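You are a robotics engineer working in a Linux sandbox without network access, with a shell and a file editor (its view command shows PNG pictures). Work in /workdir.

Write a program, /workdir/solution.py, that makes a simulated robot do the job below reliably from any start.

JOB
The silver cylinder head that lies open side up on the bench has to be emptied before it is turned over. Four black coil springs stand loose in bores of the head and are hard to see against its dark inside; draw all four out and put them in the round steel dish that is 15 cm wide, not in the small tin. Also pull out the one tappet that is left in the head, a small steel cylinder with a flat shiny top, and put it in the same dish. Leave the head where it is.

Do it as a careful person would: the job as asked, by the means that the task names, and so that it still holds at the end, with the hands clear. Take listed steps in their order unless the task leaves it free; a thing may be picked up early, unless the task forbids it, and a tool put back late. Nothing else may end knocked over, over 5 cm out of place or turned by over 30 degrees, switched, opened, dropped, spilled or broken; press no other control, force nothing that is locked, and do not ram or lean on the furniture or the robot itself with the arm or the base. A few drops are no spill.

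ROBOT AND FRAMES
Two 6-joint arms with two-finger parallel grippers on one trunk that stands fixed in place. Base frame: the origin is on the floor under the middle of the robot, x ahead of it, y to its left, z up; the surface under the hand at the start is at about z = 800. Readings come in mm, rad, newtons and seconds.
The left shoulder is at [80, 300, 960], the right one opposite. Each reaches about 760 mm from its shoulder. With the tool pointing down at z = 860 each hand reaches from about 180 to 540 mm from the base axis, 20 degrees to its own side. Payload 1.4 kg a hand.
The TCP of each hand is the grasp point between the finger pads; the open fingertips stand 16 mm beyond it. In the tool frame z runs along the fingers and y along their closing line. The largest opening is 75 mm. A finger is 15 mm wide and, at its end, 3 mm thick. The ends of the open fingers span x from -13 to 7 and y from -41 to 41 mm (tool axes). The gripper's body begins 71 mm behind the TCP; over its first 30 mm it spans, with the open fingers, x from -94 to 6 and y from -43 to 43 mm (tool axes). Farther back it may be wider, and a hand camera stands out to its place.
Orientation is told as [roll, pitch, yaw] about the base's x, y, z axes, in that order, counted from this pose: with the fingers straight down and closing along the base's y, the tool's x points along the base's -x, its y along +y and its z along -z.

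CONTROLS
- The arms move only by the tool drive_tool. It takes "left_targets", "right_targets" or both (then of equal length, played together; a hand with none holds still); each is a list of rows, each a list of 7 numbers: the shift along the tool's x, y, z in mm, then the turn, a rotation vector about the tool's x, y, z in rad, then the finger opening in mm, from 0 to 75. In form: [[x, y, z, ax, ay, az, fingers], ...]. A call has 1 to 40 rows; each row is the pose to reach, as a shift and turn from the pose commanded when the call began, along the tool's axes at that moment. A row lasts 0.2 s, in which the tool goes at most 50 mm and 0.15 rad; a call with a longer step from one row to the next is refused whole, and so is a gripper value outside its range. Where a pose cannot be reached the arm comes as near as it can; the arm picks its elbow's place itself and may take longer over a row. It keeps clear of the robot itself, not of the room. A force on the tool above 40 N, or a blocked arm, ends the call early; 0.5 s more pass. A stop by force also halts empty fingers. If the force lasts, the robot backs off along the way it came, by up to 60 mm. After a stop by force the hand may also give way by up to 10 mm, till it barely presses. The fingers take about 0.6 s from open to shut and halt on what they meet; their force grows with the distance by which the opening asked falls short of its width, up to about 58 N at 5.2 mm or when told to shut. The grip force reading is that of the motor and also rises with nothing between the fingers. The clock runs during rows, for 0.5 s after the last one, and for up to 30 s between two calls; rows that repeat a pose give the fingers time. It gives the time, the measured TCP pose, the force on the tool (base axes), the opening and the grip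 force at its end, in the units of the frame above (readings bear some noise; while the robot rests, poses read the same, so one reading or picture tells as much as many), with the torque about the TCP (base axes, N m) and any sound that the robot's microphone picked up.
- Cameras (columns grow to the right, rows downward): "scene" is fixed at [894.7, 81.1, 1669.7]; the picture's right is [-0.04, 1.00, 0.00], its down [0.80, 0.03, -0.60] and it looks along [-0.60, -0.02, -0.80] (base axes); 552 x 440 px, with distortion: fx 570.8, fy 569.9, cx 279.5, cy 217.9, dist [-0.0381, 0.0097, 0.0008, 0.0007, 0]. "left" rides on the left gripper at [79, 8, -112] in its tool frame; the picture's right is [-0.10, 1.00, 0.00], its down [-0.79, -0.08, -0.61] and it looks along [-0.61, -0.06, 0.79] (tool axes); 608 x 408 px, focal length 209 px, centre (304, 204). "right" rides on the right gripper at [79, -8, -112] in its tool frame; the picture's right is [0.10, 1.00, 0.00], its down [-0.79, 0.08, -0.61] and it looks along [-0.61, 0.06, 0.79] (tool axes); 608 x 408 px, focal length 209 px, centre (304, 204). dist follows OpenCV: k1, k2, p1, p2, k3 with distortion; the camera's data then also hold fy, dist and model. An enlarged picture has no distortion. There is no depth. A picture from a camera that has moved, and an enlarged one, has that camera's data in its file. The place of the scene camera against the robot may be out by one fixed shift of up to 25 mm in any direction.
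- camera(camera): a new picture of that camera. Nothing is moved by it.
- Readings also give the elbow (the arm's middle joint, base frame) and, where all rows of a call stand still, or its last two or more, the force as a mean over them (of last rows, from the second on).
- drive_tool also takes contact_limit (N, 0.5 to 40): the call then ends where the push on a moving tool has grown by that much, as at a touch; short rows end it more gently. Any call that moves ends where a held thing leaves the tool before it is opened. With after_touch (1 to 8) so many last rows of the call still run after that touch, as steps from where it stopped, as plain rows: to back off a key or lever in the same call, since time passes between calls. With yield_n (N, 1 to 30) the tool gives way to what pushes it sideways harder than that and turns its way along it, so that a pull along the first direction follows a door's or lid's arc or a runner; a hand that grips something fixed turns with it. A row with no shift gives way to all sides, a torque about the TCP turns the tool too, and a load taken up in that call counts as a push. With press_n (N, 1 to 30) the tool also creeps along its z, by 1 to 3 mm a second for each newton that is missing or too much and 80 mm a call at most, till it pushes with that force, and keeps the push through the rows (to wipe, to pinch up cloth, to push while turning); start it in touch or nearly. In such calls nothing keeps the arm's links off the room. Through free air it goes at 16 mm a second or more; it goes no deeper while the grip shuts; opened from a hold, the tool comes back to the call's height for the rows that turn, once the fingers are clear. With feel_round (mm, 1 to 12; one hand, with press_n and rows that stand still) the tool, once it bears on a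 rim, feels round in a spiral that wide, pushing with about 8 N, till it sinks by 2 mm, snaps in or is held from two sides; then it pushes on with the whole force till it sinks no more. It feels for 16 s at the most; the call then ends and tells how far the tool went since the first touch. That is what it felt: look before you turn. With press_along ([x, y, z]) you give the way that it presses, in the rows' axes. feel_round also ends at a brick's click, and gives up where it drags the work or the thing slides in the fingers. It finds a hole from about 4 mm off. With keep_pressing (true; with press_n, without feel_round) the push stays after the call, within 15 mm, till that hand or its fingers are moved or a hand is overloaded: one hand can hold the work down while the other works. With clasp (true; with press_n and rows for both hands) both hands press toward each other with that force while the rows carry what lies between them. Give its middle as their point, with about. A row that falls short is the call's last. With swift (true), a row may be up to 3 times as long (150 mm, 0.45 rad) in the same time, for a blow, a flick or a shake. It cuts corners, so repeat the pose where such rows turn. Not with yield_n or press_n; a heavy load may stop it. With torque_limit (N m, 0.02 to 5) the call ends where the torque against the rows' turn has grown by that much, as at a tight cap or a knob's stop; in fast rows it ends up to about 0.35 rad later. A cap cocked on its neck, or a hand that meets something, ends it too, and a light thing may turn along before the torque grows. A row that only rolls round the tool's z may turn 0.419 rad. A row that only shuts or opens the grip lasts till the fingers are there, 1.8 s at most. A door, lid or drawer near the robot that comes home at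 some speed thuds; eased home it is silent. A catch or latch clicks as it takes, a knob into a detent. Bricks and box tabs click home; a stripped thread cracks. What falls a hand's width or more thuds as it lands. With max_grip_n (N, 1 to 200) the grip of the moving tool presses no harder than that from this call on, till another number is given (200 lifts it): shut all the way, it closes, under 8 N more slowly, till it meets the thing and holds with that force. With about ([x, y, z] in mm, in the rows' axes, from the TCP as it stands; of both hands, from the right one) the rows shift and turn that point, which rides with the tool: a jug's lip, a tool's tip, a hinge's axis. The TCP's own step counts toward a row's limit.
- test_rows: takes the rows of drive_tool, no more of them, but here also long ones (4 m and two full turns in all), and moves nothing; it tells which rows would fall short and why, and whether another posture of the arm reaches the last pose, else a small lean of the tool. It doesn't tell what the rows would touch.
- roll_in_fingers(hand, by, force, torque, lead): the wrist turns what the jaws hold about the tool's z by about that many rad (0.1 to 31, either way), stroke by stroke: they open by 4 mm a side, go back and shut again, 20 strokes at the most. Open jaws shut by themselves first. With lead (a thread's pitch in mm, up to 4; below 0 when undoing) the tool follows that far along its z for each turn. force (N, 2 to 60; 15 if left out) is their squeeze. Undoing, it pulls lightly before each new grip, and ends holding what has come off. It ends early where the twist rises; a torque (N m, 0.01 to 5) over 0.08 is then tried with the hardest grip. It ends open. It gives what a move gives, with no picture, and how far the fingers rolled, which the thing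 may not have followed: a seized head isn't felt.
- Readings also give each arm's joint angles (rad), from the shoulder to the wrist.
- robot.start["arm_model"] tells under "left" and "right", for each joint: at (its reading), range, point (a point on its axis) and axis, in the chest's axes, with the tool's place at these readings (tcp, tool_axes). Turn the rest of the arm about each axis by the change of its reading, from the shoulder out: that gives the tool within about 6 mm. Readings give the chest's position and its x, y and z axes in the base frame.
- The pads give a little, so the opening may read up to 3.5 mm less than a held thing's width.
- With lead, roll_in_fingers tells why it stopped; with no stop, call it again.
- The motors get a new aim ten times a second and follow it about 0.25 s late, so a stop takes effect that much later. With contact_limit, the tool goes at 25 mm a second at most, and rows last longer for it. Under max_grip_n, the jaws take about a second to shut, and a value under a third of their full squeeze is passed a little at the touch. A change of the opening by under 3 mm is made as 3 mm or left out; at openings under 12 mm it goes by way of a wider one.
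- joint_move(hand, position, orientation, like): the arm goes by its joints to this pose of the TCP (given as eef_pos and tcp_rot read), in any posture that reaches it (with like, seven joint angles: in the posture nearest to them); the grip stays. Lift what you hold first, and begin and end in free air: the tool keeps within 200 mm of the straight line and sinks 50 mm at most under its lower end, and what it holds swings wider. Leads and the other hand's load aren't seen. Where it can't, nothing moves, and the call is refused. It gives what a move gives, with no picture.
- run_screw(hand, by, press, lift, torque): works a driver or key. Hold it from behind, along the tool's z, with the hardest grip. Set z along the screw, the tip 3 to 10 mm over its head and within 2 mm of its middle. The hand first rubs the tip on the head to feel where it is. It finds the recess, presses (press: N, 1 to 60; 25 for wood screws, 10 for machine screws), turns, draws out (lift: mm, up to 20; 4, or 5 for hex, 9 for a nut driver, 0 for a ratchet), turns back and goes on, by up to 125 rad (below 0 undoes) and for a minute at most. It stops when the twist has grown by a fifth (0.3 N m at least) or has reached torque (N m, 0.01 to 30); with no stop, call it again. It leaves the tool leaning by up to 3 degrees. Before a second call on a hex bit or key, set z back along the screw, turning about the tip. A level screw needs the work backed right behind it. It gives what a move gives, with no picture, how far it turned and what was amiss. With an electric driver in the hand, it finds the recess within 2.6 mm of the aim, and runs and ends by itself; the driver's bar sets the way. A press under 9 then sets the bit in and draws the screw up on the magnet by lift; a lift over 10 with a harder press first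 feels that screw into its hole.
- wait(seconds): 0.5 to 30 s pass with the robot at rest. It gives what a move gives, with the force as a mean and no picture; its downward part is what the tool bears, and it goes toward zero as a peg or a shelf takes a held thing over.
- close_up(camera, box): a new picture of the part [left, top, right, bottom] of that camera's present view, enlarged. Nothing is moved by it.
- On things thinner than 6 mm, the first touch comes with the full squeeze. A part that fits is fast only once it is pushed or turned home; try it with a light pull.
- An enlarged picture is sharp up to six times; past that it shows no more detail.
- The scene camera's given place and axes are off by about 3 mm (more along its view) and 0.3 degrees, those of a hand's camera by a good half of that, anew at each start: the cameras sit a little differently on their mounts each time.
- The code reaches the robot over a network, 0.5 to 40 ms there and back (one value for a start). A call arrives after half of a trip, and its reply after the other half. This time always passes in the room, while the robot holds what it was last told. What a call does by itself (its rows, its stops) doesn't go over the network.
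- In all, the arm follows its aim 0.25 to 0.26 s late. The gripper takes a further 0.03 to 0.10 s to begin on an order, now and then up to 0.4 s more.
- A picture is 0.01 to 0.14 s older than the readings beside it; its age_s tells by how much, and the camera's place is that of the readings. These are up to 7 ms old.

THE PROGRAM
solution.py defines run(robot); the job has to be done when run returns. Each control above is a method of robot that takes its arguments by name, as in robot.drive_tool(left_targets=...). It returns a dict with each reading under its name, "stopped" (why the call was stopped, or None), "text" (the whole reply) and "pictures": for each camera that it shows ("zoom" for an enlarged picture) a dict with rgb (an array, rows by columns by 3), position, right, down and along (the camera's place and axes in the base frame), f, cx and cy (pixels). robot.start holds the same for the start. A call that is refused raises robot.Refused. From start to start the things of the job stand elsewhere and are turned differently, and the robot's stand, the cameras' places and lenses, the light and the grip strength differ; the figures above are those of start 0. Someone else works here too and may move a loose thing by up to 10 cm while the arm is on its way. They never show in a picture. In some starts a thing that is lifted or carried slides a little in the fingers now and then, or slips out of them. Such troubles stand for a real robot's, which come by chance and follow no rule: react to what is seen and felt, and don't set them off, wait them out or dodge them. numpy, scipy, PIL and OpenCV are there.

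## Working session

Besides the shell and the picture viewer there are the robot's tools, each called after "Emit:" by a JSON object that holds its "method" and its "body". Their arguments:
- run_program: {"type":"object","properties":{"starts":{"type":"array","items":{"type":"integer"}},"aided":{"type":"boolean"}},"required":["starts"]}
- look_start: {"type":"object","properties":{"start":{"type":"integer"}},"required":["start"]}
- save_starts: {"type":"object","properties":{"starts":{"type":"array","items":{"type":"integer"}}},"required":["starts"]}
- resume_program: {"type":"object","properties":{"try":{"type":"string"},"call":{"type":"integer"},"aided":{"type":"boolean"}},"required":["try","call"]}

Start 0 reads:
t: 0.0
left_eef_pos: [397.8, 301.2, 884.7]
left_tcp_rot: [-0.007, -0.003, 0.0]
left_ft_force: [-0.2, 0.4, 0.2]
left_ft_torque: [-0.01, -0.04, 0.02]
left_opening: 74.9
left_finger_force: 0.0
left_joint angles: [-0.005, 0.466, 0.0, 1.628, 1.044, 1.564, -0.005]
left_elbow: [198.8, 301.1, 1196.1]
right_eef_pos: [395.9, -303.0, 884.3]
right_tcp_rot: [-0.009, 0.006, 0.0]
right_ft_force: [-0.6, -1.2, -0.4]
right_ft_torque: [-0.01, 0.02, 0.01]
right_opening: 74.9
right_finger_force: 0.1
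right_joint angles: [-0.005, 0.468, 0.0, 1.628, 1.049, 1.58, -0.005]
right_elbow: [199.0, -301.1, 1196.0]
chest position: [0.1, -0.1, 960.3]
chest axes: [[1.0, 0.0, 0.0], [0.0, 1.0, 0.0], [0.0, 0.0, 1.0]]
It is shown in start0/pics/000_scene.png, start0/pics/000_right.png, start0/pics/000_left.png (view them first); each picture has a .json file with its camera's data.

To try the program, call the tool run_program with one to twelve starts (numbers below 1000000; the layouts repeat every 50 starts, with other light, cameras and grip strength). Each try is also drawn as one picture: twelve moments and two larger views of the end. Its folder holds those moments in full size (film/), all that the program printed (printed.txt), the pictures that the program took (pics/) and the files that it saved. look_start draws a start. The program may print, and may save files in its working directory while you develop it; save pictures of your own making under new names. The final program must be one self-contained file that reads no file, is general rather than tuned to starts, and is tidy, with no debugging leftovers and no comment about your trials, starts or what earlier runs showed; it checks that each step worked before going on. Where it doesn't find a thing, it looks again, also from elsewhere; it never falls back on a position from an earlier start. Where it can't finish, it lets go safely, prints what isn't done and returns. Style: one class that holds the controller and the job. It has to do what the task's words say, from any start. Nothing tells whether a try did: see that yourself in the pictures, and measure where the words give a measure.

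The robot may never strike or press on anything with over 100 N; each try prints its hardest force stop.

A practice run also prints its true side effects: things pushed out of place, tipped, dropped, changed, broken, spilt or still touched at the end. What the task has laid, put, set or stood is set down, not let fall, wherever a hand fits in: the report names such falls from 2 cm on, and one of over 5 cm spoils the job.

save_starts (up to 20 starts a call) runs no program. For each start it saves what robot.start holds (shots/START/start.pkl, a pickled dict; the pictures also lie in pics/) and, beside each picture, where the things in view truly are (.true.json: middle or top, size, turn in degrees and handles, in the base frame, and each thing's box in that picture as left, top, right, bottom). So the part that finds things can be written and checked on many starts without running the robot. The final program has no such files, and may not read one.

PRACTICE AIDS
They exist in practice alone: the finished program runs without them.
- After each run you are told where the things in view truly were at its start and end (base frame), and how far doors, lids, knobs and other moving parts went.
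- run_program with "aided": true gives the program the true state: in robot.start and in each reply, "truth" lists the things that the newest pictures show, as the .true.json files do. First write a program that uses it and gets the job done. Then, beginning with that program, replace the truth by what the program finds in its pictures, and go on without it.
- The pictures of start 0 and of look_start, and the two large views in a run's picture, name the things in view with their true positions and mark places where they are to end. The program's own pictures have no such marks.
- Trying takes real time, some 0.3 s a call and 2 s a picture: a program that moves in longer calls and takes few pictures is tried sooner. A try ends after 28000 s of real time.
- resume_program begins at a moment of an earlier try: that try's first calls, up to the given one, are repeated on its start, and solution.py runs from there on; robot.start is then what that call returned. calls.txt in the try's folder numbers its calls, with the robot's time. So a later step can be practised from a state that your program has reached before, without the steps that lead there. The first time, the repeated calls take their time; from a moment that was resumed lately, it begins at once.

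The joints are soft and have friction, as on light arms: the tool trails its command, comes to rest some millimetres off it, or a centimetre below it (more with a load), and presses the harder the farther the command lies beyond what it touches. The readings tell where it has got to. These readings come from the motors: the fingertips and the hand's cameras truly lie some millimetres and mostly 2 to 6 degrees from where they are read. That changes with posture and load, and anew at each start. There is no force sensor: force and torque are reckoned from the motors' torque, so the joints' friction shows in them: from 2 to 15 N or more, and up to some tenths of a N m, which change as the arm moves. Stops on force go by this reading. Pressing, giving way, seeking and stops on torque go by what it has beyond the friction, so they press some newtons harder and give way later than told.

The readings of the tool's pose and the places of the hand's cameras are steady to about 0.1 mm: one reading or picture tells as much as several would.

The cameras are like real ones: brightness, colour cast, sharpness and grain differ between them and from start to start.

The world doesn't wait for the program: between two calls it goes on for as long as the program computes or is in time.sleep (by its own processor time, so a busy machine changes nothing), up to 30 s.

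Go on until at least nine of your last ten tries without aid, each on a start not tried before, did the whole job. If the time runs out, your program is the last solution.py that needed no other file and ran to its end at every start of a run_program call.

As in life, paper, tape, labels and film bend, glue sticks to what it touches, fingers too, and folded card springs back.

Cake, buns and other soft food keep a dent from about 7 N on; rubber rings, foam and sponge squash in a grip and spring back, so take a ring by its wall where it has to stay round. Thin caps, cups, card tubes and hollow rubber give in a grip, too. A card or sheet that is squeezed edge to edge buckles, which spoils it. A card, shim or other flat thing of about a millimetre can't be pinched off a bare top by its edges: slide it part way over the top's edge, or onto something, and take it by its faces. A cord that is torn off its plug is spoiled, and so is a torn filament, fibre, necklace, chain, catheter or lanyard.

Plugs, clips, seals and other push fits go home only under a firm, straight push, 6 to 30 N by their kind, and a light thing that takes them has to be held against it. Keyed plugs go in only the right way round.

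```bash
cd /workdir; ls -laR . | head -50; cat start0/pics/*.json; nproc; free -g; python3 -c "import cv2, scipy, numpy; print(cv2.__version__, scipy.__version__, numpy.__version__)"; python3 --version; pip list 2>/dev/null
```

```text
.:
total 16
drwxr-xr-x  4 agent agent 4096 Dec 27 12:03 .
drwxr-xr-x 22 root  root  4096 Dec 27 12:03 ..
drwxr-xr-x  2 agent agent 4096 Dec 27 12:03 pics
drwxr-xr-x  3 agent agent 4096 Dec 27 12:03 start0

./pics:
total 8
drwxr-xr-x 2 agent agent 4096 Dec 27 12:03 .
drwxr-xr-x 4 agent agent 4096 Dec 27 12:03 ..

./start0:
total 12
drwxr-xr-x 3 agent agent 4096 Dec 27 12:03 .
drwxr-xr-x 4 agent agent 4096 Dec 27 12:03 ..
drwxr-xr-x 2 agent agent 4096 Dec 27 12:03 pics

./start0/pics:
total 1096
drwxr-xr-x 2 agent agent   4096 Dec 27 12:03 .
drwxr-xr-x 3 agent agent   4096 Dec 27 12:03 ..
-rw-r--r-- 1 agent agent    196 Jan  1  1970 000_left.json
-rw-r--r-- 1 agent agent 374791 Jan  1  1970 000_left.png
-rw-r--r-- 1 agent agent    196 Jan  1  1970 000_right.json
-rw-r--r-- 1 agent agent 381211 Jan  1  1970 000_right.png
-rw-r--r-- 1 agent agent    273 Jan  1  1970 000_scene.json
-rw-r--r-- 1 agent agent 338456 Jan  1  1970 000_scene.png
{"position": [319.2, 310.7, 996.3], "right": [0.0964, 0.9953, -0.0045], "down": [0.7846, -0.0733, 0.6157], "along": [0.6125, -0.0629, -0.788], "f": 208.6, "cx": 304.0, "cy": 204.0, "age_s": 0.041}{"position": [319.1, -310.9, 996.3], "right": [-0.0978, 0.9952, -0.0062], "down": [0.7899, 0.0815, 0.6078], "along": [0.6055, 0.0545, -0.794], "f": 208.6, "cx": 304.0, "cy": 204.0, "age_s": 0.049}{"position": [894.7, 81.1, 1669.7], "right": [-0.0379, 0.9993, 0.0], "down": [0.7995, 0.0303, -0.5999], "along": [-0.5994, -0.0227, -0.8001], "f": 570.8, "cx": 279.5, "cy": 217.9, "fy": 569.9, "dist": [-0.0381, 0.0097, 0.0008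, 0.0007, 0], "model": "radial", "age_s": 0.074}2
               total        used        free      shared  buff/cache   available
Mem:               3           0           3           0           0           3
Swap:              0           0           0
4.12.0 1.16.1 2.3.5
Python 3.13.15
```

View /workdir/start0/pics/000_scene.png

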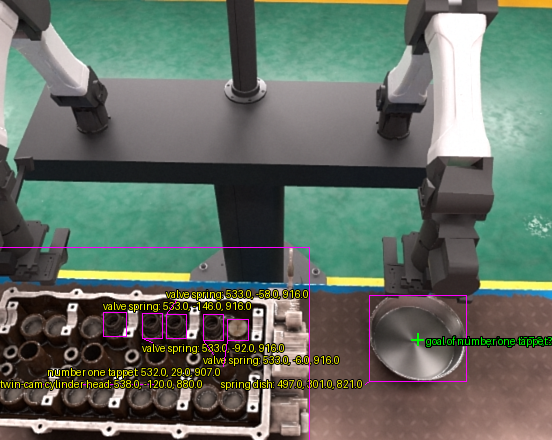

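View /workdir/start0/pics/000_right.png

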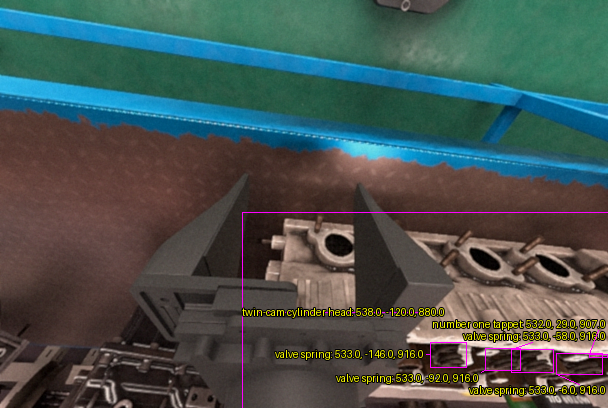

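View /workdir/start0/pics/000_left.png

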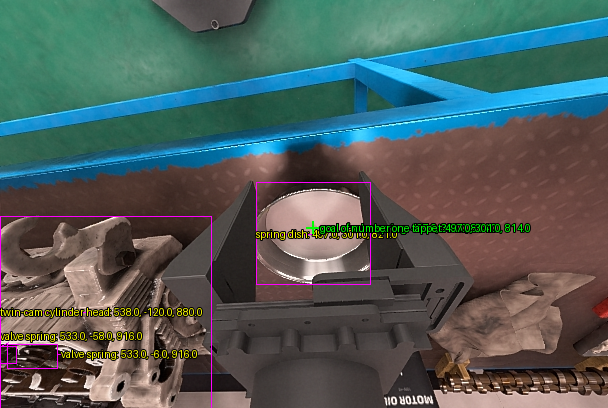

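Emit:
{"method": "save_starts", "body": {"starts": [0,1,2,3,4,5,6,7,8,9,10,11,12,13,14,15,16,17,18,19]}}

```text
shots/0: start.pkl, pics/000_scene.true.json, pics/000_right.true.json, pics/000_left.true.json
shots/1: start.pkl, pics/000_scene.true.json, pics/000_right.true.json, pics/000_left.true.json
shots/2: start.pkl, pics/000_scene.true.json, pics/000_right.true.json, pics/000_left.true.json
shots/3: start.pkl, pics/000_scene.true.json, pics/000_right.true.json, pics/000_left.true.json
shots/4: start.pkl, pics/000_scene.true.json, pics/000_right.true.json, pics/000_left.true.json
shots/5: start.pkl, pics/000_scene.true.json, pics/000_right.true.json, pics/000_left.true.json
shots/6: start.pkl, pics/000_scene.true.json, pics/000_right.true.json, pics/000_left.true.json
shots/7: start.pkl, pics/000_scene.true.json, pics/000_right.true.json, pics/000_left.true.json
shots/8: start.pkl, pics/000_scene.true.json, pics/000_right.true.json, pics/000_left.true.json
shots/9: start.pkl, pics/000_scene.true.json, pics/000_right.true.json, pics/000_left.true.json
shots/10: start.pkl, pics/000_scene.true.json, pics/000_right.true.json, pics/000_left.true.json
shots/11: start.pkl, pics/000_scene.true.json, pics/000_right.true.json, pics/000_left.true.json
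shots/12: start.pkl, pics/000_scene.true.json, pics/000_right.true.json, pics/000_left.true.json
shots/13: start.pkl, pics/000_scene.true.json, pics/000_right.true.json, pics/000_left.true.json
shots/14: start.pkl, pics/000_scene.true.json, pics/000_right.true.json, pics/000_left.true.json
shots/15: start.pkl, pics/000_scene.true.json, pics/000_right.true.json, pics/000_left.true.json
shots/16: start.pkl, pics/000_scene.true.json, pics/000_right.true.json, pics/000_left.true.json
shots/17: start.pkl, pics/000_scene.true.json, pics/000_right.true.json, pics/000_left.true.json
shots/18: start.pkl, pics/000_scene.true.json, pics/000_right.true.json, pics/000_left.true.json
shots/19: start.pkl, pics/000_scene.true.json, pics/000_right.true.json, pics/000_left.true.json
```

```bash
cd /workdir; ls -R shots/0; cat shots/0/pics/000_scene.true.json; echo; cat shots/0/pics/000_right.true.json; echo;  cat shots/0/pics/000_left.true.json; python3 -c "
import pickle
d=pickle.load(open('shots/0/start.pkl','rb'))
for k,v in d.items():
    if k=='pictures':
        for c,p in v.items(): print(c,{a:(b if a!='rgb' else b.shape) for a,b in p.items()})
    else: print(k,repr(v))
"
```

```text
shots/0:
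pics
start.pkl

shots/0/pics:
000_left.json
000_left.png
000_left.true.json
000_right.json
000_right.png
000_right.true.json
000_scene.json
000_scene.png
000_scene.true.json
{"time_s": 0.0, "things": [{"name": "valve spring", "centre": [533.0, -146.0, 916.0], "size": [22.0, 22.0, 43.0], "yaw": -90.0, "tilt": 0, "foot_top_z": [894.0, 937.0], "box": [103, 312, 126, 336]}, {"name": "spring dish", "top": [497.0, 301.0, 814.0], "size": [94.0, 94.0], "yaw": 178.0}, {"name": "valve spring", "centre": [533.0, -92.0, 916.0], "size": [22.0, 22.0, 43.0], "yaw": -90.0, "tilt": 0, "foot_top_z": [895.0, 938.0], "box": [142, 313, 162, 338]}, {"name": "valve spring", "centre": [533.0, -58.0, 916.0], "size": [22.0, 22.0, 43.0], "yaw": -90.0, "tilt": 0, "foot_top_z": [895.0, 938.0], "box": [166, 314, 186, 338]}, {"name": "valve spring", "centre": [533.0, -6.0, 916.0], "size": [22.0, 22.0, 43.0], "yaw": -90.0, "tilt": 0, "foot_top_z": [895.0, 938.0], "box": [203, 314, 223, 340]}, {"name": "number one tappet", "centre": [532.0, 29.0, 907.0], "size": [28.0, 28.0, 24.0], "yaw": -90.0, "tilt": 0, "foot_top_z": [895.0, 919.0], "box": [227, 319, 248, 340]}, {"name": "spring dish", "centre": [497.0, 301.0, 821.0], "size": [150.0, 146.0, 42.0], "yaw": 178.0, "tilt": 0, "foot_top_z": [800.0, 842.0], "box": [369, 295, 466, 381]}, {"name": "twin-cam cylinder head", "centre": [538.0, -120.0, 880.0], "size": [501.0, 306.0, 162.0], "yaw": -90.0, "tilt": 0, "foot_top_z": [799.0, 962.0], "box": [-2, 247, 309, 441]}]}
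{"time_s": 0.0, "things": [{"name": "valve spring", "centre": [533.0, -146.0, 916.0], "size": [22.0, 22.0, 43.0], "yaw": -90.0, "tilt": 0, "foot_top_z": [894.0, 937.0], "box": [430, 342, 466, 367]}, {"name": "spring dish", "top": [497.0, 301.0, 814.0], "size": [94.0, 94.0], "yaw": 178.0}, {"name": "valve spring", "centre": [533.0, -92.0, 916.0], "size": [22.0, 22.0, 43.0], "yaw": -90.0, "tilt": 0, "foot_top_z": [895.0, 938.0], "box": [485, 348, 520, 370]}, {"name": "valve spring", "centre": [533.0, -58.0, 916.0], "size": [22.0, 22.0, 43.0], "yaw": -90.0, "tilt": 0, "foot_top_z": [895.0, 938.0], "box": [511, 349, 553, 372]}, {"name": "valve spring", "centre": [533.0, -6.0, 916.0], "size": [22.0, 22.0, 43.0], "yaw": -90.0, "tilt": 0, "foot_top_z": [895.0, 938.0], "box": [556, 353, 602, 374]}, {"name": "number one tappet", "centre": [532.0, 29.0, 907.0], "size": [28.0, 28.0, 24.0], "yaw": -90.0, "tilt": 0, "foot_top_z": [895.0, 919.0], "box": [589, 354, 607, 357]}, {"name": "spring dish", "centre": [497.0, 301.0, 821.0], "size": [150.0, 146.0, 42.0], "yaw": 178.0, "tilt": 0, "foot_top_z": [800.0, 842.0]}, {"name": "twin-cam cylinder head", "centre": [538.0, -120.0, 880.0], "size": [501.0, 306.0, 162.0], "yaw": -90.0, "tilt": 0, "foot_top_z": [799.0, 962.0], "box": [242, 212, 608, 408]}]}
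{"time_s": 0.0, "things": [{"name": "valve spring", "centre": [533.0, -146.0, 916.0], "size": [22.0, 22.0, 43.0], "yaw": -90.0, "tilt": 0, "foot_top_z": [894.0, 937.0]}, {"name": "spring dish", "top": [497.0, 301.0, 814.0], "size": [94.0, 94.0], "yaw": 178.0}, {"name": "valve spring", "centre": [533.0, -92.0, 916.0], "size": [22.0, 22.0, 43.0], "yaw": -90.0, "tilt": 0, "foot_top_z": [895.0, 938.0]}, {"name": "valve spring", "centre": [533.0, -58.0, 916.0], "size": [22.0, 22.0, 43.0], "yaw": -90.0, "tilt": 0, "foot_top_z": [895.0, 938.0], "box": [0, 346, 16, 363]}, {"name": "valve spring", "centre": [533.0, -6.0, 916.0], "size": [22.0, 22.0, 43.0], "yaw": -90.0, "tilt": 0, "foot_top_z": [895.0, 938.0], "box": [7, 344, 57, 368]}, {"name": "number one tappet", "centre": [532.0, 29.0, 907.0], "size": [28.0, 28.0, 24.0], "yaw": -90.0, "tilt": 0, "foot_top_z": [895.0, 919.0]}, {"name": "spring dish", "centre": [497.0, 301.0, 821.0], "size": [150.0, 146.0, 42.0], "yaw": 178.0, "tilt": 0, "foot_top_z": [800.0, 842.0], "box": [256, 182, 370, 284]}, {"name": "twin-cam cylinder head", "centre": [538.0, -120.0, 880.0], "size": [501.0, 306.0, 162.0], "yaw": -90.0, "tilt": 0, "foot_top_z": [799.0, 962.0], "box": [0, 216, 211, 408]}]}stopped None
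text 't: 0.0\nleft_eef_pos: [397.8, 301.2, 884.7]\nleft_tcp_rot: [-0.007, -0.003, 0.0]\nleft_ft_force: [-0.2, 0.4, 0.2]\nleft_ft_torque: [-0.01, -0.04, 0.02]\nleft_opening: 74.9\nleft_finger_force: 0.0\nleft_joint angles: [-0.005, 0.466, 0.0, 1.628, 1.044, 1.564, -0.005]\nleft_elbow: [198.8, 301.1, 1196.1]\nright_eef_pos: [395.9, -303.0, 884.3]\nright_tcp_rot: [-0.009, 0.006, 0.0]\nright_ft_force: [-0.6, -1.2, -0.4]\nright_ft_torque: [-0.01, 0.02, 0.01]\nright_opening: 74.9\nright_finger_force: 0.1\nright_joint angles: [-0.005, 0.468, 0.0, 1.628, 1.049, 1.58, -0.005]\nright_elbow: [199.0, -301.1, 1196.0]\nchest position: [0.1, -0.1, 960.3]\nchest axes: [[1.0, 0.0, 0.0], [0.0, 1.0, 0.0], [0.0, 0.0, 1.0]]'
t 0.0
left_eef_pos [397.8, 301.2, 884.7]
left_tcp_rot [-0.007, -0.003, 0.0]
left_ft_force [-0.2, 0.4, 0.2]
left_ft_torque [-0.01, -0.04, 0.02]
left_opening 74.9
left_finger_force 0.0
left_joint angles [-0.005, 0.466, 0.0, 1.628, 1.044, 1.564, -0.005]
left_elbow [198.8, 301.1, 1196.1]
right_eef_pos [395.9, -303.0, 884.3]
right_tcp_rot [-0.009, 0.006, 0.0]
right_ft_force [-0.6, -1.2, -0.4]
right_ft_torque [-0.01, 0.02, 0.01]
right_opening 74.9
right_finger_force 0.1
right_joint angles [-0.005, 0.468, 0.0, 1.628, 1.049, 1.58, -0.005]
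right_elbow [199.0, -301.1, 1196.0]
chest position [0.1, -0.1, 960.3]
chest axes [[1.0, 0.0, 0.0], [0.0, 1.0, 0.0], [0.0, 0.0, 1.0]]
scene {'position': array([ 894.7,   81.1, 1669.7]), 'right': array([-0.0379,  0.9993,  0.    ]), 'down': array([ 0.7995,  0.0303, -0.5999]), 'along': array([-0.5994, -0.0227, -0.8001]), 'f': 570.8, 'cx': 279.5, 'cy': 217.9, 'fy': 569.9, 'dist': array([-0.0381,  0.0097,  0.0008,  0.0007,  0.    ]), 'model': 'radial', 'age_s': 0.074, 'rgb': (440, 552, 3)}
right {'position': array([ 319.1, -310.9,  996.3]), 'right': array([-0.0978,  0.9952, -0.0062]), 'down': array([0.7899, 0.0815, 0.6078]), 'along': array([ 0.6055,  0.0545, -0.794 ]), 'f': 208.6, 'cx': 304.0, 'cy': 204.0, 'age_s': 0.049, 'rgb': (408, 608, 3)}
left {'position': array([319.2, 310.7, 996.3]), 'right': array([ 0.0964,  0.9953, -0.0045]), 'down': array([ 0.7846, -0.0733,  0.6157]), 'along': array([ 0.6125, -0.0629, -0.788 ]), 'f': 208.6, 'cx': 304.0, 'cy': 204.0, 'age_s': 0.041, 'rgb': (408, 608, 3)}
arm_model {'left': {'at': [-0.00559, 0.4667, 0.0, 1.62787, 1.04336, 1.56434, -0.00506], 'range': [[-2.58309, 3.01942], [-1.53589, 2.05949], [0.0, 0.0], [0.03491, 3.05433], [-1.53589, 1.53589], [0.03491, 3.10669], [-2.05949, 2.05949]], 'point': [[60.0, 300.0, -40.9], [80.0, 300.1, 0.0], [80.0, 300.1, 0.0], [198.8, 300.8, 235.8], [440.9, 302.1, 165.2], [480.7, 302.4, 91.3], [441.3, 301.9, 55.9]], 'axis': [[0.0, 0.0, -1.0], [-0.0057, 1.0, 0.0], [0.0, 0.0, 0.0], [-0.0057, 1.0, 0.0], [-0.0057, 1.0, 0.0], [1.0, 0.0057, 0.0035], [-0.0036, 0.0065, 1.0]], 'slides': [False, False, False, False, False, False, False], 'tcp': [397.8, 301.1, -75.3], 'tool_axes': [[-1.0, -0.0007, -0.0036], [-0.0007, 1.0, -0.0065], [0.0036, -0.0065, -1.0]]}, 'right': {'at': [-0.00454, 0.46845, 0.0, 1.62909, 1.04912,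 1.57917, -0.00436], 'range': [[-2.58309, 3.01942], [-1.53589, 2.05949], [0.0, 0.0], [0.03491, 3.05433], [-1.53589, 1.53589], [0.03491, 3.10669], [-2.05949, 2.05949]], 'point': [[60.0, -300.0, -40.9], [80.0, -300.1, 0.0], [80.0, -300.1, 0.0], [199.2, -300.6, 235.6], [441.1, -301.7, 164.3], [480.3, -301.9, 90.1], [440.6, -302.0, 55.0]], 'axis': [[0.0, 0.0, 1.0], [0.0045, 1.0, 0.0], [0.0, 0.0, 0.0], [0.0045, 1.0, 0.0], [0.0045, 1.0, 0.0], [-1.0, 0.0045, 0.0051], [-0.0052, -0.0084, -1.0]], 'slides': [False, False, False, False, False, False, False], 'tcp': [395.9, -303.1, -75.8], 'tool_axes': [[-1.0, 0.0001, 0.0052], [0.0001, 1.0, -0.0084], [-0.0052, -0.0084, -1.0]]}}
```

Emit:
{"method": "save_starts", "body": {"starts": [20,21,22,23,24,25,26,27,28,29]}}

```text
shots/20: start.pkl, pics/000_scene.true.json, pics/000_right.true.json, pics/000_left.true.json
shots/21: start.pkl, pics/000_scene.true.json, pics/000_right.true.json, pics/000_left.true.json
shots/22: start.pkl, pics/000_scene.true.json, pics/000_right.true.json, pics/000_left.true.json
shots/23: start.pkl, pics/000_scene.true.json, pics/000_right.true.json, pics/000_left.true.json
shots/24: start.pkl, pics/000_scene.true.json, pics/000_right.true.json, pics/000_left.true.json
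shots/25: start.pkl, pics/000_scene.true.json, pics/000_right.true.json, pics/000_left.true.json
shots/26: start.pkl, pics/000_scene.true.json, pics/000_right.true.json, pics/000_left.true.json
shots/27: start.pkl, pics/000_scene.true.json, pics/000_right.true.json, pics/000_left.true.json
shots/28: start.pkl, pics/000_scene.true.json, pics/000_right.true.json, pics/000_left.true.json
shots/29: start.pkl, pics/000_scene.true.json, pics/000_right.true.json, pics/000_left.true.json
```

```bash
cd /workdir; mkdir -p dev; cat > dev/summ.py <<'E'
import json,pickle,numpy as np,cv2,glob,os
S=sorted(int(os.path.basename(p)) for p in glob.glob('shots/*'))
ims=[]
for s in S:
    d=pickle.load(open(f'shots/{s}/start.pkl','rb'))
    th=[]
    for c in ['scene','left','right']:
        for t in json.load(open(f'shots/{s}/pics/000_{c}.true.json'))['things']:
            t={k:v for k,v in t.items() if k!='box'}
            if t not in th: th.append(t)
    print('--',s,'cam',d['pictures']['scene']['position'],d['pictures']['scene']['f'],d['pictures']['scene']['rgb'].shape,d['left_eef_pos'],d['right_eef_pos'], d['chest position'])
    for t in th:
        if 'centre' in t: print('   ',t['name'],t['centre'],t['size'],t['yaw'],t['tilt'],t['foot_top_z'])
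    im=d['pictures']['scene']['rgb'][:,:,::-1].copy()
    im=cv2.resize(im,(552,440))
    cv2.putText(im,str(s),(5,25),0,0.9,(0,255,255),2)
    ims.append(im)
for k in range(0,len(ims),9):
    g=ims[k:k+9]
    while len(g)<9: g.append(np.zeros_like(ims[0]))
    cv2.imwrite(f'dev/m{k//9}.png',np.vstack([np.hstack(g[i:i+3]) for i in (0,3,6)]))
E
python3 dev/summ.py | head -170
```

```text
-- 0 cam [ 894.7   81.1 1669.7] 570.8 (440, 552, 3) [397.8, 301.2, 884.7] [395.9, -303.0, 884.3] [0.1, -0.1, 960.3]
    valve spring [533.0, -146.0, 916.0] [22.0, 22.0, 43.0] -90.0 0 [894.0, 937.0]
    valve spring [533.0, -92.0, 916.0] [22.0, 22.0, 43.0] -90.0 0 [895.0, 938.0]
    valve spring [533.0, -58.0, 916.0] [22.0, 22.0, 43.0] -90.0 0 [895.0, 938.0]
    valve spring [533.0, -6.0, 916.0] [22.0, 22.0, 43.0] -90.0 0 [895.0, 938.0]
    number one tappet [532.0, 29.0, 907.0] [28.0, 28.0, 24.0] -90.0 0 [895.0, 919.0]
    spring dish [497.0, 301.0, 821.0] [150.0, 146.0, 42.0] 178.0 0 [800.0, 842.0]
    twin-cam cylinder head [538.0, -120.0, 880.0] [501.0, 306.0, 162.0] -90.0 0 [799.0, 962.0]
-- 1 cam [ 996.1  232.8 1569.7] 486.4 (440, 552, 3) [398.5, 299.8, 885.9] [399.3, -300.9, 884.3] [0.1, 0.1, 960.0]
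    valve spring [583.0, -196.0, 916.0] [22.0, 22.0, 43.0] -90.0 0 [894.0, 937.0]
    valve spring [583.0, -142.0, 916.0] [22.0, 22.0, 43.0] -90.0 0 [895.0, 938.0]
    valve spring [583.0, -108.0, 916.0] [22.0, 22.0, 43.0] -90.0 0 [895.0, 938.0]
    valve spring [583.0, -56.0, 916.0] [22.0, 22.0, 43.0] -90.0 0 [895.0, 938.0]
    number one tappet [582.0, -21.0, 907.0] [28.0, 28.0, 24.0] -90.0 0 [895.0, 919.0]
    spring dish [597.0, 214.0, 821.0] [150.0, 146.0, 42.0] 25.0 0 [800.0, 842.0]
    twin-cam cylinder head [588.0, -170.0, 880.0] [501.0, 306.0, 162.0] -90.0 0 [799.0, 962.0]
-- 2 cam [1046.6  -58.2 1506.8] 554.5 (440, 552, 3) [396.7, 301.1, 886.8] [398.2, -300.5, 885.8] [0.1, -0.1, 960.0]
    valve spring [533.0, -246.0, 916.0] [22.0, 22.0, 43.0] -90.0 0 [894.0, 937.0]
    valve spring [533.0, -192.0, 916.0] [22.0, 22.0, 43.0] -90.0 0 [895.0, 938.0]
    valve spring [533.0, -158.0, 916.0] [22.0, 22.0, 43.0] -90.0 0 [895.0, 938.0]
    valve spring [533.0, -106.0, 916.0] [22.0, 22.0, 43.0] -90.0 0 [895.0, 938.0]
    number one tappet [532.0, -71.0, 907.0] [28.0, 28.0, 24.0] -90.0 0 [895.0, 919.0]
    spring dish [531.0, 214.0, 821.0] [150.0, 146.0, 42.0] -143.0 0 [800.0, 842.0]
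    twin-cam cylinder head [538.0, -220.0, 880.0] [501.0, 306.0, 162.0] -90.0 0 [799.0, 962.0]
-- 3 cam [ 107.6 -352.7 1634.7] 566.9 (440, 552, 3) [397.9, 297.5, 886.1] [398.1, -299.6, 884.8] [-0.1, 0.1, 959.9]
    valve spring [533.0, -196.0, 916.0] [22.0, 22.0, 43.0] -90.0 0 [894.0, 937.0]
    valve spring [533.0, -142.0, 916.0] [22.0, 22.0, 43.0] -90.0 0 [895.0, 938.0]
    valve spring [533.0, -108.0, 916.0] [22.0, 22.0, 43.0] -90.0 0 [895.0, 938.0]
    valve spring [533.0, -56.0, 916.0] [22.0, 22.0, 43.0] -90.0 0 [895.0, 938.0]
    number one tappet [532.0, -21.0, 907.0] [28.0, 28.0, 24.0] -90.0 0 [895.0, 919.0]
    spring dish [497.0, 199.0, 821.0] [150.0, 146.0, 42.0] -34.0 0 [800.0, 842.0]
    twin-cam cylinder head [538.0, -170.0, 880.0] [501.0, 306.0, 162.0] -90.0 0 [799.0, 962.0]
-- 4 cam [1156.5  215.7 1422.9] 501.4 (440, 552, 3) [396.3, 297.7, 886.7] [398.7, -302.6, 885.5] [-0.1, -0.1, 960.1]
    valve spring [533.0, -196.0, 916.0] [22.0, 22.0, 43.0] -90.0 0 [894.0, 937.0]
    valve spring [533.0, -142.0, 916.0] [22.0, 22.0, 43.0] -90.0 0 [895.0, 938.0]
    valve spring [533.0, -108.0, 916.0] [22.0, 22.0, 43.0] -90.0 0 [895.0, 938.0]
    valve spring [533.0, -56.0, 916.0] [22.0, 22.0, 43.0] -90.0 0 [895.0, 938.0]
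    number one tappet [532.0, -21.0, 907.0] [28.0, 28.0, 24.0] -90.0 0 [895.0, 919.0]
    spring dish [601.0, 281.0, 821.0] [150.0, 146.0, 42.0] 20.0 0 [800.0, 842.0]
    twin-cam cylinder head [538.0, -170.0, 880.0] [501.0, 306.0, 162.0] -90.0 0 [799.0, 962.0]
-- 5 cam [ 842.6 -384.9 1594. ] 570.8 (440, 552, 3) [393.9, 302.5, 891.5] [396.7, -302.9, 885.5] [-0.1, 0.2, 959.9]
    valve spring [533.0, -146.0, 916.0] [22.0, 22.0, 43.0] -90.0 0 [894.0, 937.0]
    valve spring [533.0, -92.0, 916.0] [22.0, 22.0, 43.0] -90.0 0 [895.0, 938.0]
    valve spring [533.0, -58.0, 916.0] [22.0, 22.0, 43.0] -90.0 0 [895.0, 938.0]
    valve spring [533.0, -6.0, 916.0] [22.0, 22.0, 43.0] -90.0 0 [895.0, 938.0]
    number one tappet [532.0, 29.0, 907.0] [28.0, 28.0, 24.0] -90.0 0 [895.0, 919.0]
    spring dish [523.0, 295.0, 821.0] [150.0, 146.0, 42.0] -174.0 0 [800.0, 842.0]
    twin-cam cylinder head [538.0, -120.0, 880.0] [501.0, 306.0, 162.0] -90.0 0 [799.0, 962.0]
-- 6 cam [1239.1  763.4 1639.7] 570.8 (440, 552, 3) [396.6, 303.3, 885.0] [397.0, -301.9, 884.5] [0.0, 0.1, 960.0]
    valve spring [583.0, -146.0, 916.0] [22.0, 22.0, 43.0] -90.0 0 [894.0, 937.0]
    valve spring [583.0, -92.0, 916.0] [22.0, 22.0, 43.0] -90.0 0 [895.0, 938.0]
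    valve spring [583.0, -58.0, 916.0] [22.0, 22.0, 43.0] -90.0 0 [895.0, 938.0]
    valve spring [583.0, -6.0, 916.0] [22.0, 22.0, 43.0] -90.0 0 [895.0, 938.0]
    number one tappet [582.0, 29.0, 907.0] [28.0, 28.0, 24.0] -90.0 0 [895.0, 919.0]
    twin-cam cylinder head [588.0, -120.0, 880.0] [501.0, 306.0, 162.0] -90.0 0 [799.0, 962.0]
    spring dish [702.0, 303.0, 821.0] [150.0, 146.0, 42.0] -22.0 0 [800.0, 842.0]
-- 7 cam [ 933.6   80.6 1598.6] 511.2 (440, 552, 3) [398.2, 299.4, 887.2] [400.2, -300.8, 886.7] [0.0, 0.1, 959.8]
    valve spring [533.0, -246.0, 916.0] [22.0, 22.0, 43.0] -90.0 0 [894.0, 937.0]
    valve spring [533.0, -192.0, 916.0] [22.0, 22.0, 43.0] -90.0 0 [895.0, 938.0]
    valve spring [533.0, -158.0, 916.0] [22.0, 22.0, 43.0] -90.0 0 [895.0, 938.0]
    valve spring [533.0, -106.0, 916.0] [22.0, 22.0, 43.0] -90.0 0 [895.0, 938.0]
    number one tappet [532.0, -71.0, 907.0] [28.0, 28.0, 24.0] -90.0 0 [895.0, 919.0]
    spring dish [536.0, 162.0, 821.0] [150.0, 146.0, 42.0] -65.0 0 [800.0, 842.0]
    twin-cam cylinder head [538.0, -220.0, 880.0] [501.0, 306.0, 162.0] -90.0 0 [799.0, 962.0]
-- 8 cam [ 969.7  -78.  1537.8] 554.5 (440, 552, 3) [396.4, 302.8, 888.9] [396.7, -302.5, 884.6] [-0.1, 0.0, 960.0]
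    valve spring [533.0, -246.0, 916.0] [22.0, 22.0, 43.0] -90.0 0 [894.0, 937.0]
    valve spring [533.0, -192.0, 916.0] [22.0, 22.0, 43.0] -90.0 0 [895.0, 938.0]
    valve spring [533.0, -158.0, 916.0] [22.0, 22.0, 43.0] -90.0 0 [895.0, 938.0]
    valve spring [533.0, -106.0, 916.0] [22.0, 22.0, 43.0] -90.0 0 [895.0, 938.0]
    number one tappet [532.0, -71.0, 907.0] [28.0, 28.0, 24.0] -90.0 0 [895.0, 919.0]
    spring dish [473.0, 205.0, 821.0] [150.0, 146.0, 42.0] -169.0 0 [800.0, 842.0]
    twin-cam cylinder head [538.0, -220.0, 880.0] [501.0, 306.0, 162.0] -90.0 0 [799.0, 962.0]
-- 9 cam [ 974.8  -98.7 1645.7] 509.2 (440, 552, 3) [397.4, 300.1, 885.3] [398.1, -302.8, 884.6] [-0.0, 0.1, 960.0]
    valve spring [533.0, -296.0, 916.0] [22.0, 22.0, 43.0] -90.0 0 [894.0, 937.0]
    valve spring [533.0, -242.0, 916.0] [22.0, 22.0, 43.0] -90.0 0 [895.0, 938.0]
    valve spring [533.0, -208.0, 916.0] [22.0, 22.0, 43.0] -90.0 0 [895.0, 938.0]
    valve spring [533.0, -156.0, 916.0] [22.0, 22.0, 43.0] -90.0 0 [895.0, 938.0]
    number one tappet [532.0, -121.0, 907.0] [28.0, 28.0, 24.0] -90.0 0 [895.0, 919.0]
    twin-cam cylinder head [538.0, -270.0, 880.0] [501.0, 306.0, 162.0] -90.0 0 [799.0, 962.0]
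    spring dish [652.0, 179.0, 821.0] [150.0, 146.0, 42.0] -64.0 0 [800.0, 842.0]Traceback (most recent call last):
  File "/workdir/dev/summ.py", line 13, in <module>
    if 'centre' in t: print('   ',t['name'],t['centre'],t['size'],t['yaw'],t['tilt'],t['foot_top_z'])
                                                        ~^^^^^^^^
KeyError: 'size'
```

```bash
cd /workdir; cat shots/10/pics/000_scene.true.json; echo; sed -i "s/if 'centre' in t: print.*/if 'centre' in t and 'spring' != t['name'][-6:]: print('   ',t['name'],t['centre'],t.get('size'),t.get('yaw'),t.get('tilt'),t.get('foot_top_z'))/" dev/summ.py; python3 dev/summ.py | tail -n +41
```

```text
{"time_s": 0.0, "things": [{"name": "valve spring", "centre": [583.0, -196.0, 916.0], "size": [22.0, 22.0, 43.0], "yaw": -90.0, "tilt": 0, "foot_top_z": [894.0, 937.0], "box": [297, 363, 314, 385]}, {"name": "spring dish", "top": [553.0, 284.0, 814.0], "size": [94.0, 94.0], "yaw": -125.0}, {"name": "valve spring", "centre": [583.0, -142.0, 916.0], "size": [22.0, 22.0, 43.0], "yaw": -90.0, "tilt": 0, "foot_top_z": [895.0, 938.0], "box": [311, 333, 328, 355]}, {"name": "valve spring", "centre": [583.0, -108.0, 916.0], "size": [22.0, 22.0, 43.0], "yaw": -90.0, "tilt": 0, "foot_top_z": [895.0, 938.0], "box": [320, 315, 336, 337]}, {"name": "valve spring", "centre": [583.0, -56.0, 916.0], "size": [22.0, 22.0, 43.0], "yaw": -90.0, "tilt": 0, "foot_top_z": [895.0, 938.0], "box": [332, 290, 348, 310]}, {"name": "number one tappet", "centre": [582.0, -21.0, 907.0], "size": [28.0, 28.0, 24.0], "yaw": -90.0, "tilt": 0, "foot_top_z": [895.0, 919.0], "box": [338, 276, 356, 294]}, {"name": "spring dish", "centre": [553.0, 284.0, 821.0], "size": [150.0, 146.0, 42.0], "yaw": -125.0, "tilt": 0, "foot_top_z": [800.0, 842.0], "box": [349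, 158, 417, 215]}, {"name": "twin-cam cylinder head", "centre": [588.0, -170.0, 880.0], "size": [501.0, 306.0, 162.0], "yaw": -90.0, "tilt": 0, "foot_top_z": [799.0, 962.0], "box": [229, 223, 444, 447]}]}
    cotton rag [801.0, 457.0, 817.0] None None None None
-- 10 cam [ 644.9 -412.5 1688. ] 486.8 (440, 552, 3) [395.5, 301.0, 884.6] [397.8, -303.1, 884.4] [-0.0, 0.1, 960.0]
    number one tappet [582.0, -21.0, 907.0] [28.0, 28.0, 24.0] -90.0 0 [895.0, 919.0]
    spring dish [553.0, 284.0, 821.0] [150.0, 146.0, 42.0] -125.0 0 [800.0, 842.0]
    twin-cam cylinder head [588.0, -170.0, 880.0] [501.0, 306.0, 162.0] -90.0 0 [799.0, 962.0]
-- 11 cam [ 727.2 -402.7 1581.7] 514.2 (440, 552, 3) [397.9, 302.3, 884.1] [306.5, -300.1, 884.2] [0.0, 0.1, 960.0]
    number one tappet [482.0, -71.0, 907.0] [28.0, 28.0, 24.0] -90.0 0 [895.0, 919.0]
    spring dish [485.0, 157.0, 821.0] [150.0, 146.0, 42.0] 13.0 0 [800.0, 842.0]
    twin-cam cylinder head [488.0, -220.0, 880.0] [501.0, 306.0, 162.0] -90.0 0 [799.0, 962.0]
    cotton rag [751.0, 507.0, 817.0] None None None None
-- 12 cam [  49.7 -294.1 1675. ] 570.8 (440, 552, 3) [396.4, 300.0, 887.0] [306.7, -299.2, 884.6] [-0.1, -0.0, 960.0]
    number one tappet [482.0, -21.0, 907.0] [28.0, 28.0, 24.0] -90.0 0 [895.0, 919.0]
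    spring dish [561.0, 285.0, 821.0] [150.0, 146.0, 42.0] -121.0 0 [800.0, 842.0]
    twin-cam cylinder head [488.0, -170.0, 880.0] [501.0, 306.0, 162.0] -90.0 0 [799.0, 962.0]
    cotton rag [751.0, 557.0, 817.0] None None None None
-- 13 cam [ 270.8  834.9 1855.5] 570.8 (440, 552, 3) [399.6, 302.8, 885.7] [398.1, -299.8, 884.6] [-0.1, -0.0, 959.9]
    number one tappet [532.0, -21.0, 907.0] [28.0, 28.0, 24.0] -90.0 0 [895.0, 919.0]
    spring dish [615.0, 299.0, 821.0] [150.0, 146.0, 42.0] 129.0 0 [800.0, 842.0]
    twin-cam cylinder head [538.0, -170.0, 880.0] [501.0, 306.0, 162.0] -90.0 0 [799.0, 962.0]
-- 14 cam [1148.8 -165.9 1422.8] 570.8 (440, 552, 3) [398.3, 300.8, 885.3] [396.8, -300.1, 884.4] [0.1, 0.1, 960.0]
    number one tappet [582.0, -71.0, 907.0] [28.0, 28.0, 24.0] -90.0 0 [895.0, 919.0]
    twin-cam cylinder head [588.0, -220.0, 880.0] [501.0, 306.0, 162.0] -90.0 0 [799.0, 962.0]
    spring dish [613.0, 190.0, 821.0] [150.0, 146.0, 42.0] 119.0 0 [800.0, 842.0]
-- 15 cam [1050.1 -267.5 1421.5] 570.8 (440, 552, 3) [398.8, 299.6, 884.9] [398.0, -300.2, 884.5] [0.1, 0.2, 960.1]
    number one tappet [582.0, -71.0, 907.0] [28.0, 28.0, 24.0] -90.0 0 [895.0, 919.0]
    spring dish [513.0, 223.0, 821.0] [150.0, 146.0, 42.0] 161.0 0 [800.0, 842.0]
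    twin-cam cylinder head [588.0, -220.0, 880.0] [501.0, 306.0, 162.0] -90.0 0 [799.0, 962.0]
-- 16 cam [ 245.3  875.8 1849.4] 566.0 (440, 552, 3) [397.9, 301.2, 885.7] [305.4, -297.6, 884.4] [-0.1, -0.2, 959.9]
    number one tappet [482.0, 29.0, 907.0] [28.0, 28.0, 24.0] -90.0 0 [895.0, 919.0]
    spring dish [427.0, 333.0, 821.0] [150.0, 146.0, 42.0] 1.0 0 [800.0, 842.0]
    twin-cam cylinder head [488.0, -120.0, 880.0] [501.0, 306.0, 162.0] -90.0 0 [799.0, 962.0]
-- 17 cam [ 609.8 -544.9 1538.8] 495.9 (440, 552, 3) [399.3, 297.0, 886.2] [397.5, -300.9, 885.7] [-0.1, -0.0, 960.0]
    number one tappet [532.0, -71.0, 907.0] [28.0, 28.0, 24.0] -90.0 0 [895.0, 919.0]
    spring dish [451.0, 164.0, 821.0] [150.0, 146.0, 42.0] -169.0 0 [800.0, 842.0]
    twin-cam cylinder head [538.0, -220.0, 880.0] [501.0, 306.0, 162.0] -90.0 0 [799.0, 962.0]
-- 18 cam [1196.4  219.2 1427.6] 472.2 (440, 552, 3) [396.9, 303.2, 885.5] [398.2, -299.9, 884.3] [-0.0, 0.0, 959.8]
    number one tappet [582.0, -21.0, 907.0] [28.0, 28.0, 24.0] -90.0 0 [895.0, 919.0]
    twin-cam cylinder head [588.0, -170.0, 880.0] [501.0, 306.0, 162.0] -90.0 0 [799.0, 962.0]
    spring dish [705.0, 200.0, 821.0] [150.0, 146.0, 42.0] 60.0 0 [800.0, 842.0]
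-- 19 cam [1373.   149.8 1617.7] 570.8 (440, 552, 3) [397.7, 297.4, 889.3] [406.6, -303.5, 893.4] [-0.0, -0.0, 959.8]
    number one tappet [532.0, -21.0, 907.0] [28.0, 28.0, 24.0] -90.0 0 [895.0, 919.0]
    spring dish [469.0, 282.0, 821.0] [150.0, 146.0, 42.0] -110.0 0 [800.0, 842.0]
    twin-cam cylinder head [538.0, -170.0, 880.0] [501.0, 306.0, 162.0] -90.0 0 [799.0, 962.0]
-- 20 cam [ 974.3  394.7 1576.5] 434.7 (440, 552, 3) [398.8, 301.4, 884.7] [397.4, -300.6, 884.3] [-0.1, 0.0, 959.9]
    number one tappet [582.0, -71.0, 907.0] [28.0, 28.0, 24.0] -90.0 0 [895.0, 919.0]
    twin-cam cylinder head [588.0, -220.0, 880.0] [501.0, 306.0, 162.0] -90.0 0 [799.0, 962.0]
    spring dish [671.0, 249.0, 821.0] [150.0, 146.0, 42.0] -142.0 0 [800.0, 842.0]
-- 21 cam [ 948.   383.3 1429. ] 513.1 (440, 552, 3) [396.7, 300.8, 885.4] [397.4, -300.0, 884.5] [-0.0, 0.1, 960.1]
    number one tappet [582.0, -21.0, 907.0] [28.0, 28.0, 24.0] -90.0 0 [895.0, 919.0]
    spring dish [520.0, 177.0, 821.0] [150.0, 146.0, 42.0] 173.0 0 [800.0, 842.0]
    twin-cam cylinder head [588.0, -170.0, 880.0] [501.0, 306.0, 162.0] -90.0 0 [799.0, 962.0]
-- 22 cam [ 803.3 -321.5 1651.9] 570.8 (440, 552, 3) [398.4, 297.1, 884.5] [305.3, -302.5, 884.3] [0.1, 0.2, 960.1]
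    number one tappet [482.0, -21.0, 907.0] [28.0, 28.0, 24.0] -90.0 0 [895.0, 919.0]
    spring dish [538.0, 267.0, 821.0] [150.0, 146.0, 42.0] 132.0 0 [800.0, 842.0]
    twin-cam cylinder head [488.0, -170.0, 880.0] [501.0, 306.0, 162.0] -90.0 0 [799.0, 962.0]
    cotton rag [751.0, 557.0, 817.0] None None None None
-- 23 cam [ 743.5 -588.6 1532.8] 563.3 (440, 552, 3) [397.9, 300.0, 885.1] [397.0, -303.2, 884.3] [0.0, -0.0, 959.9]
    number one tappet [582.0, -71.0, 907.0] [28.0, 28.0, 24.0] -90.0 0 [895.0, 919.0]
    twin-cam cylinder head [588.0, -220.0, 880.0] [501.0, 306.0, 162.0] -90.0 0 [799.0, 962.0]
    spring dish [741.0, 183.0, 821.0] [150.0, 146.0, 42.0] -177.0 0 [800.0, 842.0]
-- 24 cam [1347.6  349.8 1705.1] 570.8 (440, 552, 3) [393.9, 298.7, 890.7] [396.5, -302.7, 884.2] [0.0, -0.1, 960.0]
    number one tappet [532.0, 29.0, 907.0] [28.0, 28.0, 24.0] -90.0 0 [895.0, 919.0]
    spring dish [580.0, 288.0, 821.0] [150.0, 146.0, 42.0] 12.0 0 [800.0, 842.0]
    twin-cam cylinder head [538.0, -120.0, 880.0] [501.0, 306.0, 162.0] -90.0 0 [799.0, 962.0]
-- 25 cam [ 288.2  588.1 1495.4] 416.5 (440, 552, 3) [399.9, 297.5, 885.0] [396.5, -300.4, 884.3] [-0.0, 0.1, 959.7]
    number one tappet [532.0, -21.0, 907.0] [28.0, 28.0, 24.0] -90.0 0 [895.0, 919.0]
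    twin-cam cylinder head [538.0, -170.0, 880.0] [501.0, 306.0, 162.0] -90.0 0 [799.0, 962.0]
    spring dish [685.0, 211.0, 821.0] [150.0, 146.0, 42.0] 32.0 0 [800.0, 842.0]
-- 26 cam [ 819.   346.6 1590. ] 483.7 (440, 552, 3) [398.4, 297.8, 887.2] [396.8, -299.6, 885.5] [-0.0, -0.0, 960.0]
    number one tappet [532.0, -21.0, 907.0] [28.0, 28.0, 24.0] -90.0 0 [895.0, 919.0]
    spring dish [514.0, 210.0, 821.0] [150.0, 146.0, 42.0] -57.0 0 [800.0, 842.0]
    twin-cam cylinder head [538.0, -170.0, 880.0] [501.0, 306.0, 162.0] -90.0 0 [799.0, 962.0]
-- 27 cam [1041.8  256.3 1438.1] 496.9 (440, 552, 3) [396.9, 302.6, 887.3] [394.8, -299.8, 885.7] [0.1, -0.1, 960.2]
    number one tappet [532.0, -71.0, 907.0] [28.0, 28.0, 24.0] -90.0 0 [895.0, 919.0]
    twin-cam cylinder head [538.0, -220.0, 880.0] [501.0, 306.0, 162.0] -90.0 0 [799.0, 962.0]
    spring dish [556.0, 171.0, 821.0] [150.0, 146.0, 42.0] -127.0 0 [800.0, 842.0]
-- 28 cam [ 856.8 -371.5 1667.6] 541.2 (440, 552, 3) [399.5, 302.9, 886.2] [397.9, -301.2, 885.0] [-0.1, -0.1, 960.0]
    number one tappet [532.0, 29.0, 907.0] [28.0, 28.0, 24.0] -90.0 0 [895.0, 919.0]
    twin-cam cylinder head [538.0, -120.0, 880.0] [501.0, 306.0, 162.0] -90.0 0 [799.0, 962.0]
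    spring dish [687.0, 289.0, 821.0] [150.0, 146.0, 42.0] 75.0 0 [800.0, 842.0]
-- 29 cam [1144.1  279.3 1433.4] 485.7 (440, 552, 3) [397.8, 299.7, 885.6] [397.5, -300.2, 884.6] [0.0, 0.0, 960.1]
    number one tappet [532.0, -21.0, 907.0] [28.0, 28.0, 24.0] -90.0 0 [895.0, 919.0]
    spring dish [617.0, 292.0, 821.0] [150.0, 146.0, 42.0] 72.0 0 [800.0, 842.0]
    twin-cam cylinder head [538.0, -170.0, 880.0] [501.0, 306.0, 162.0] -90.0 0 [799.0, 962.0]
```

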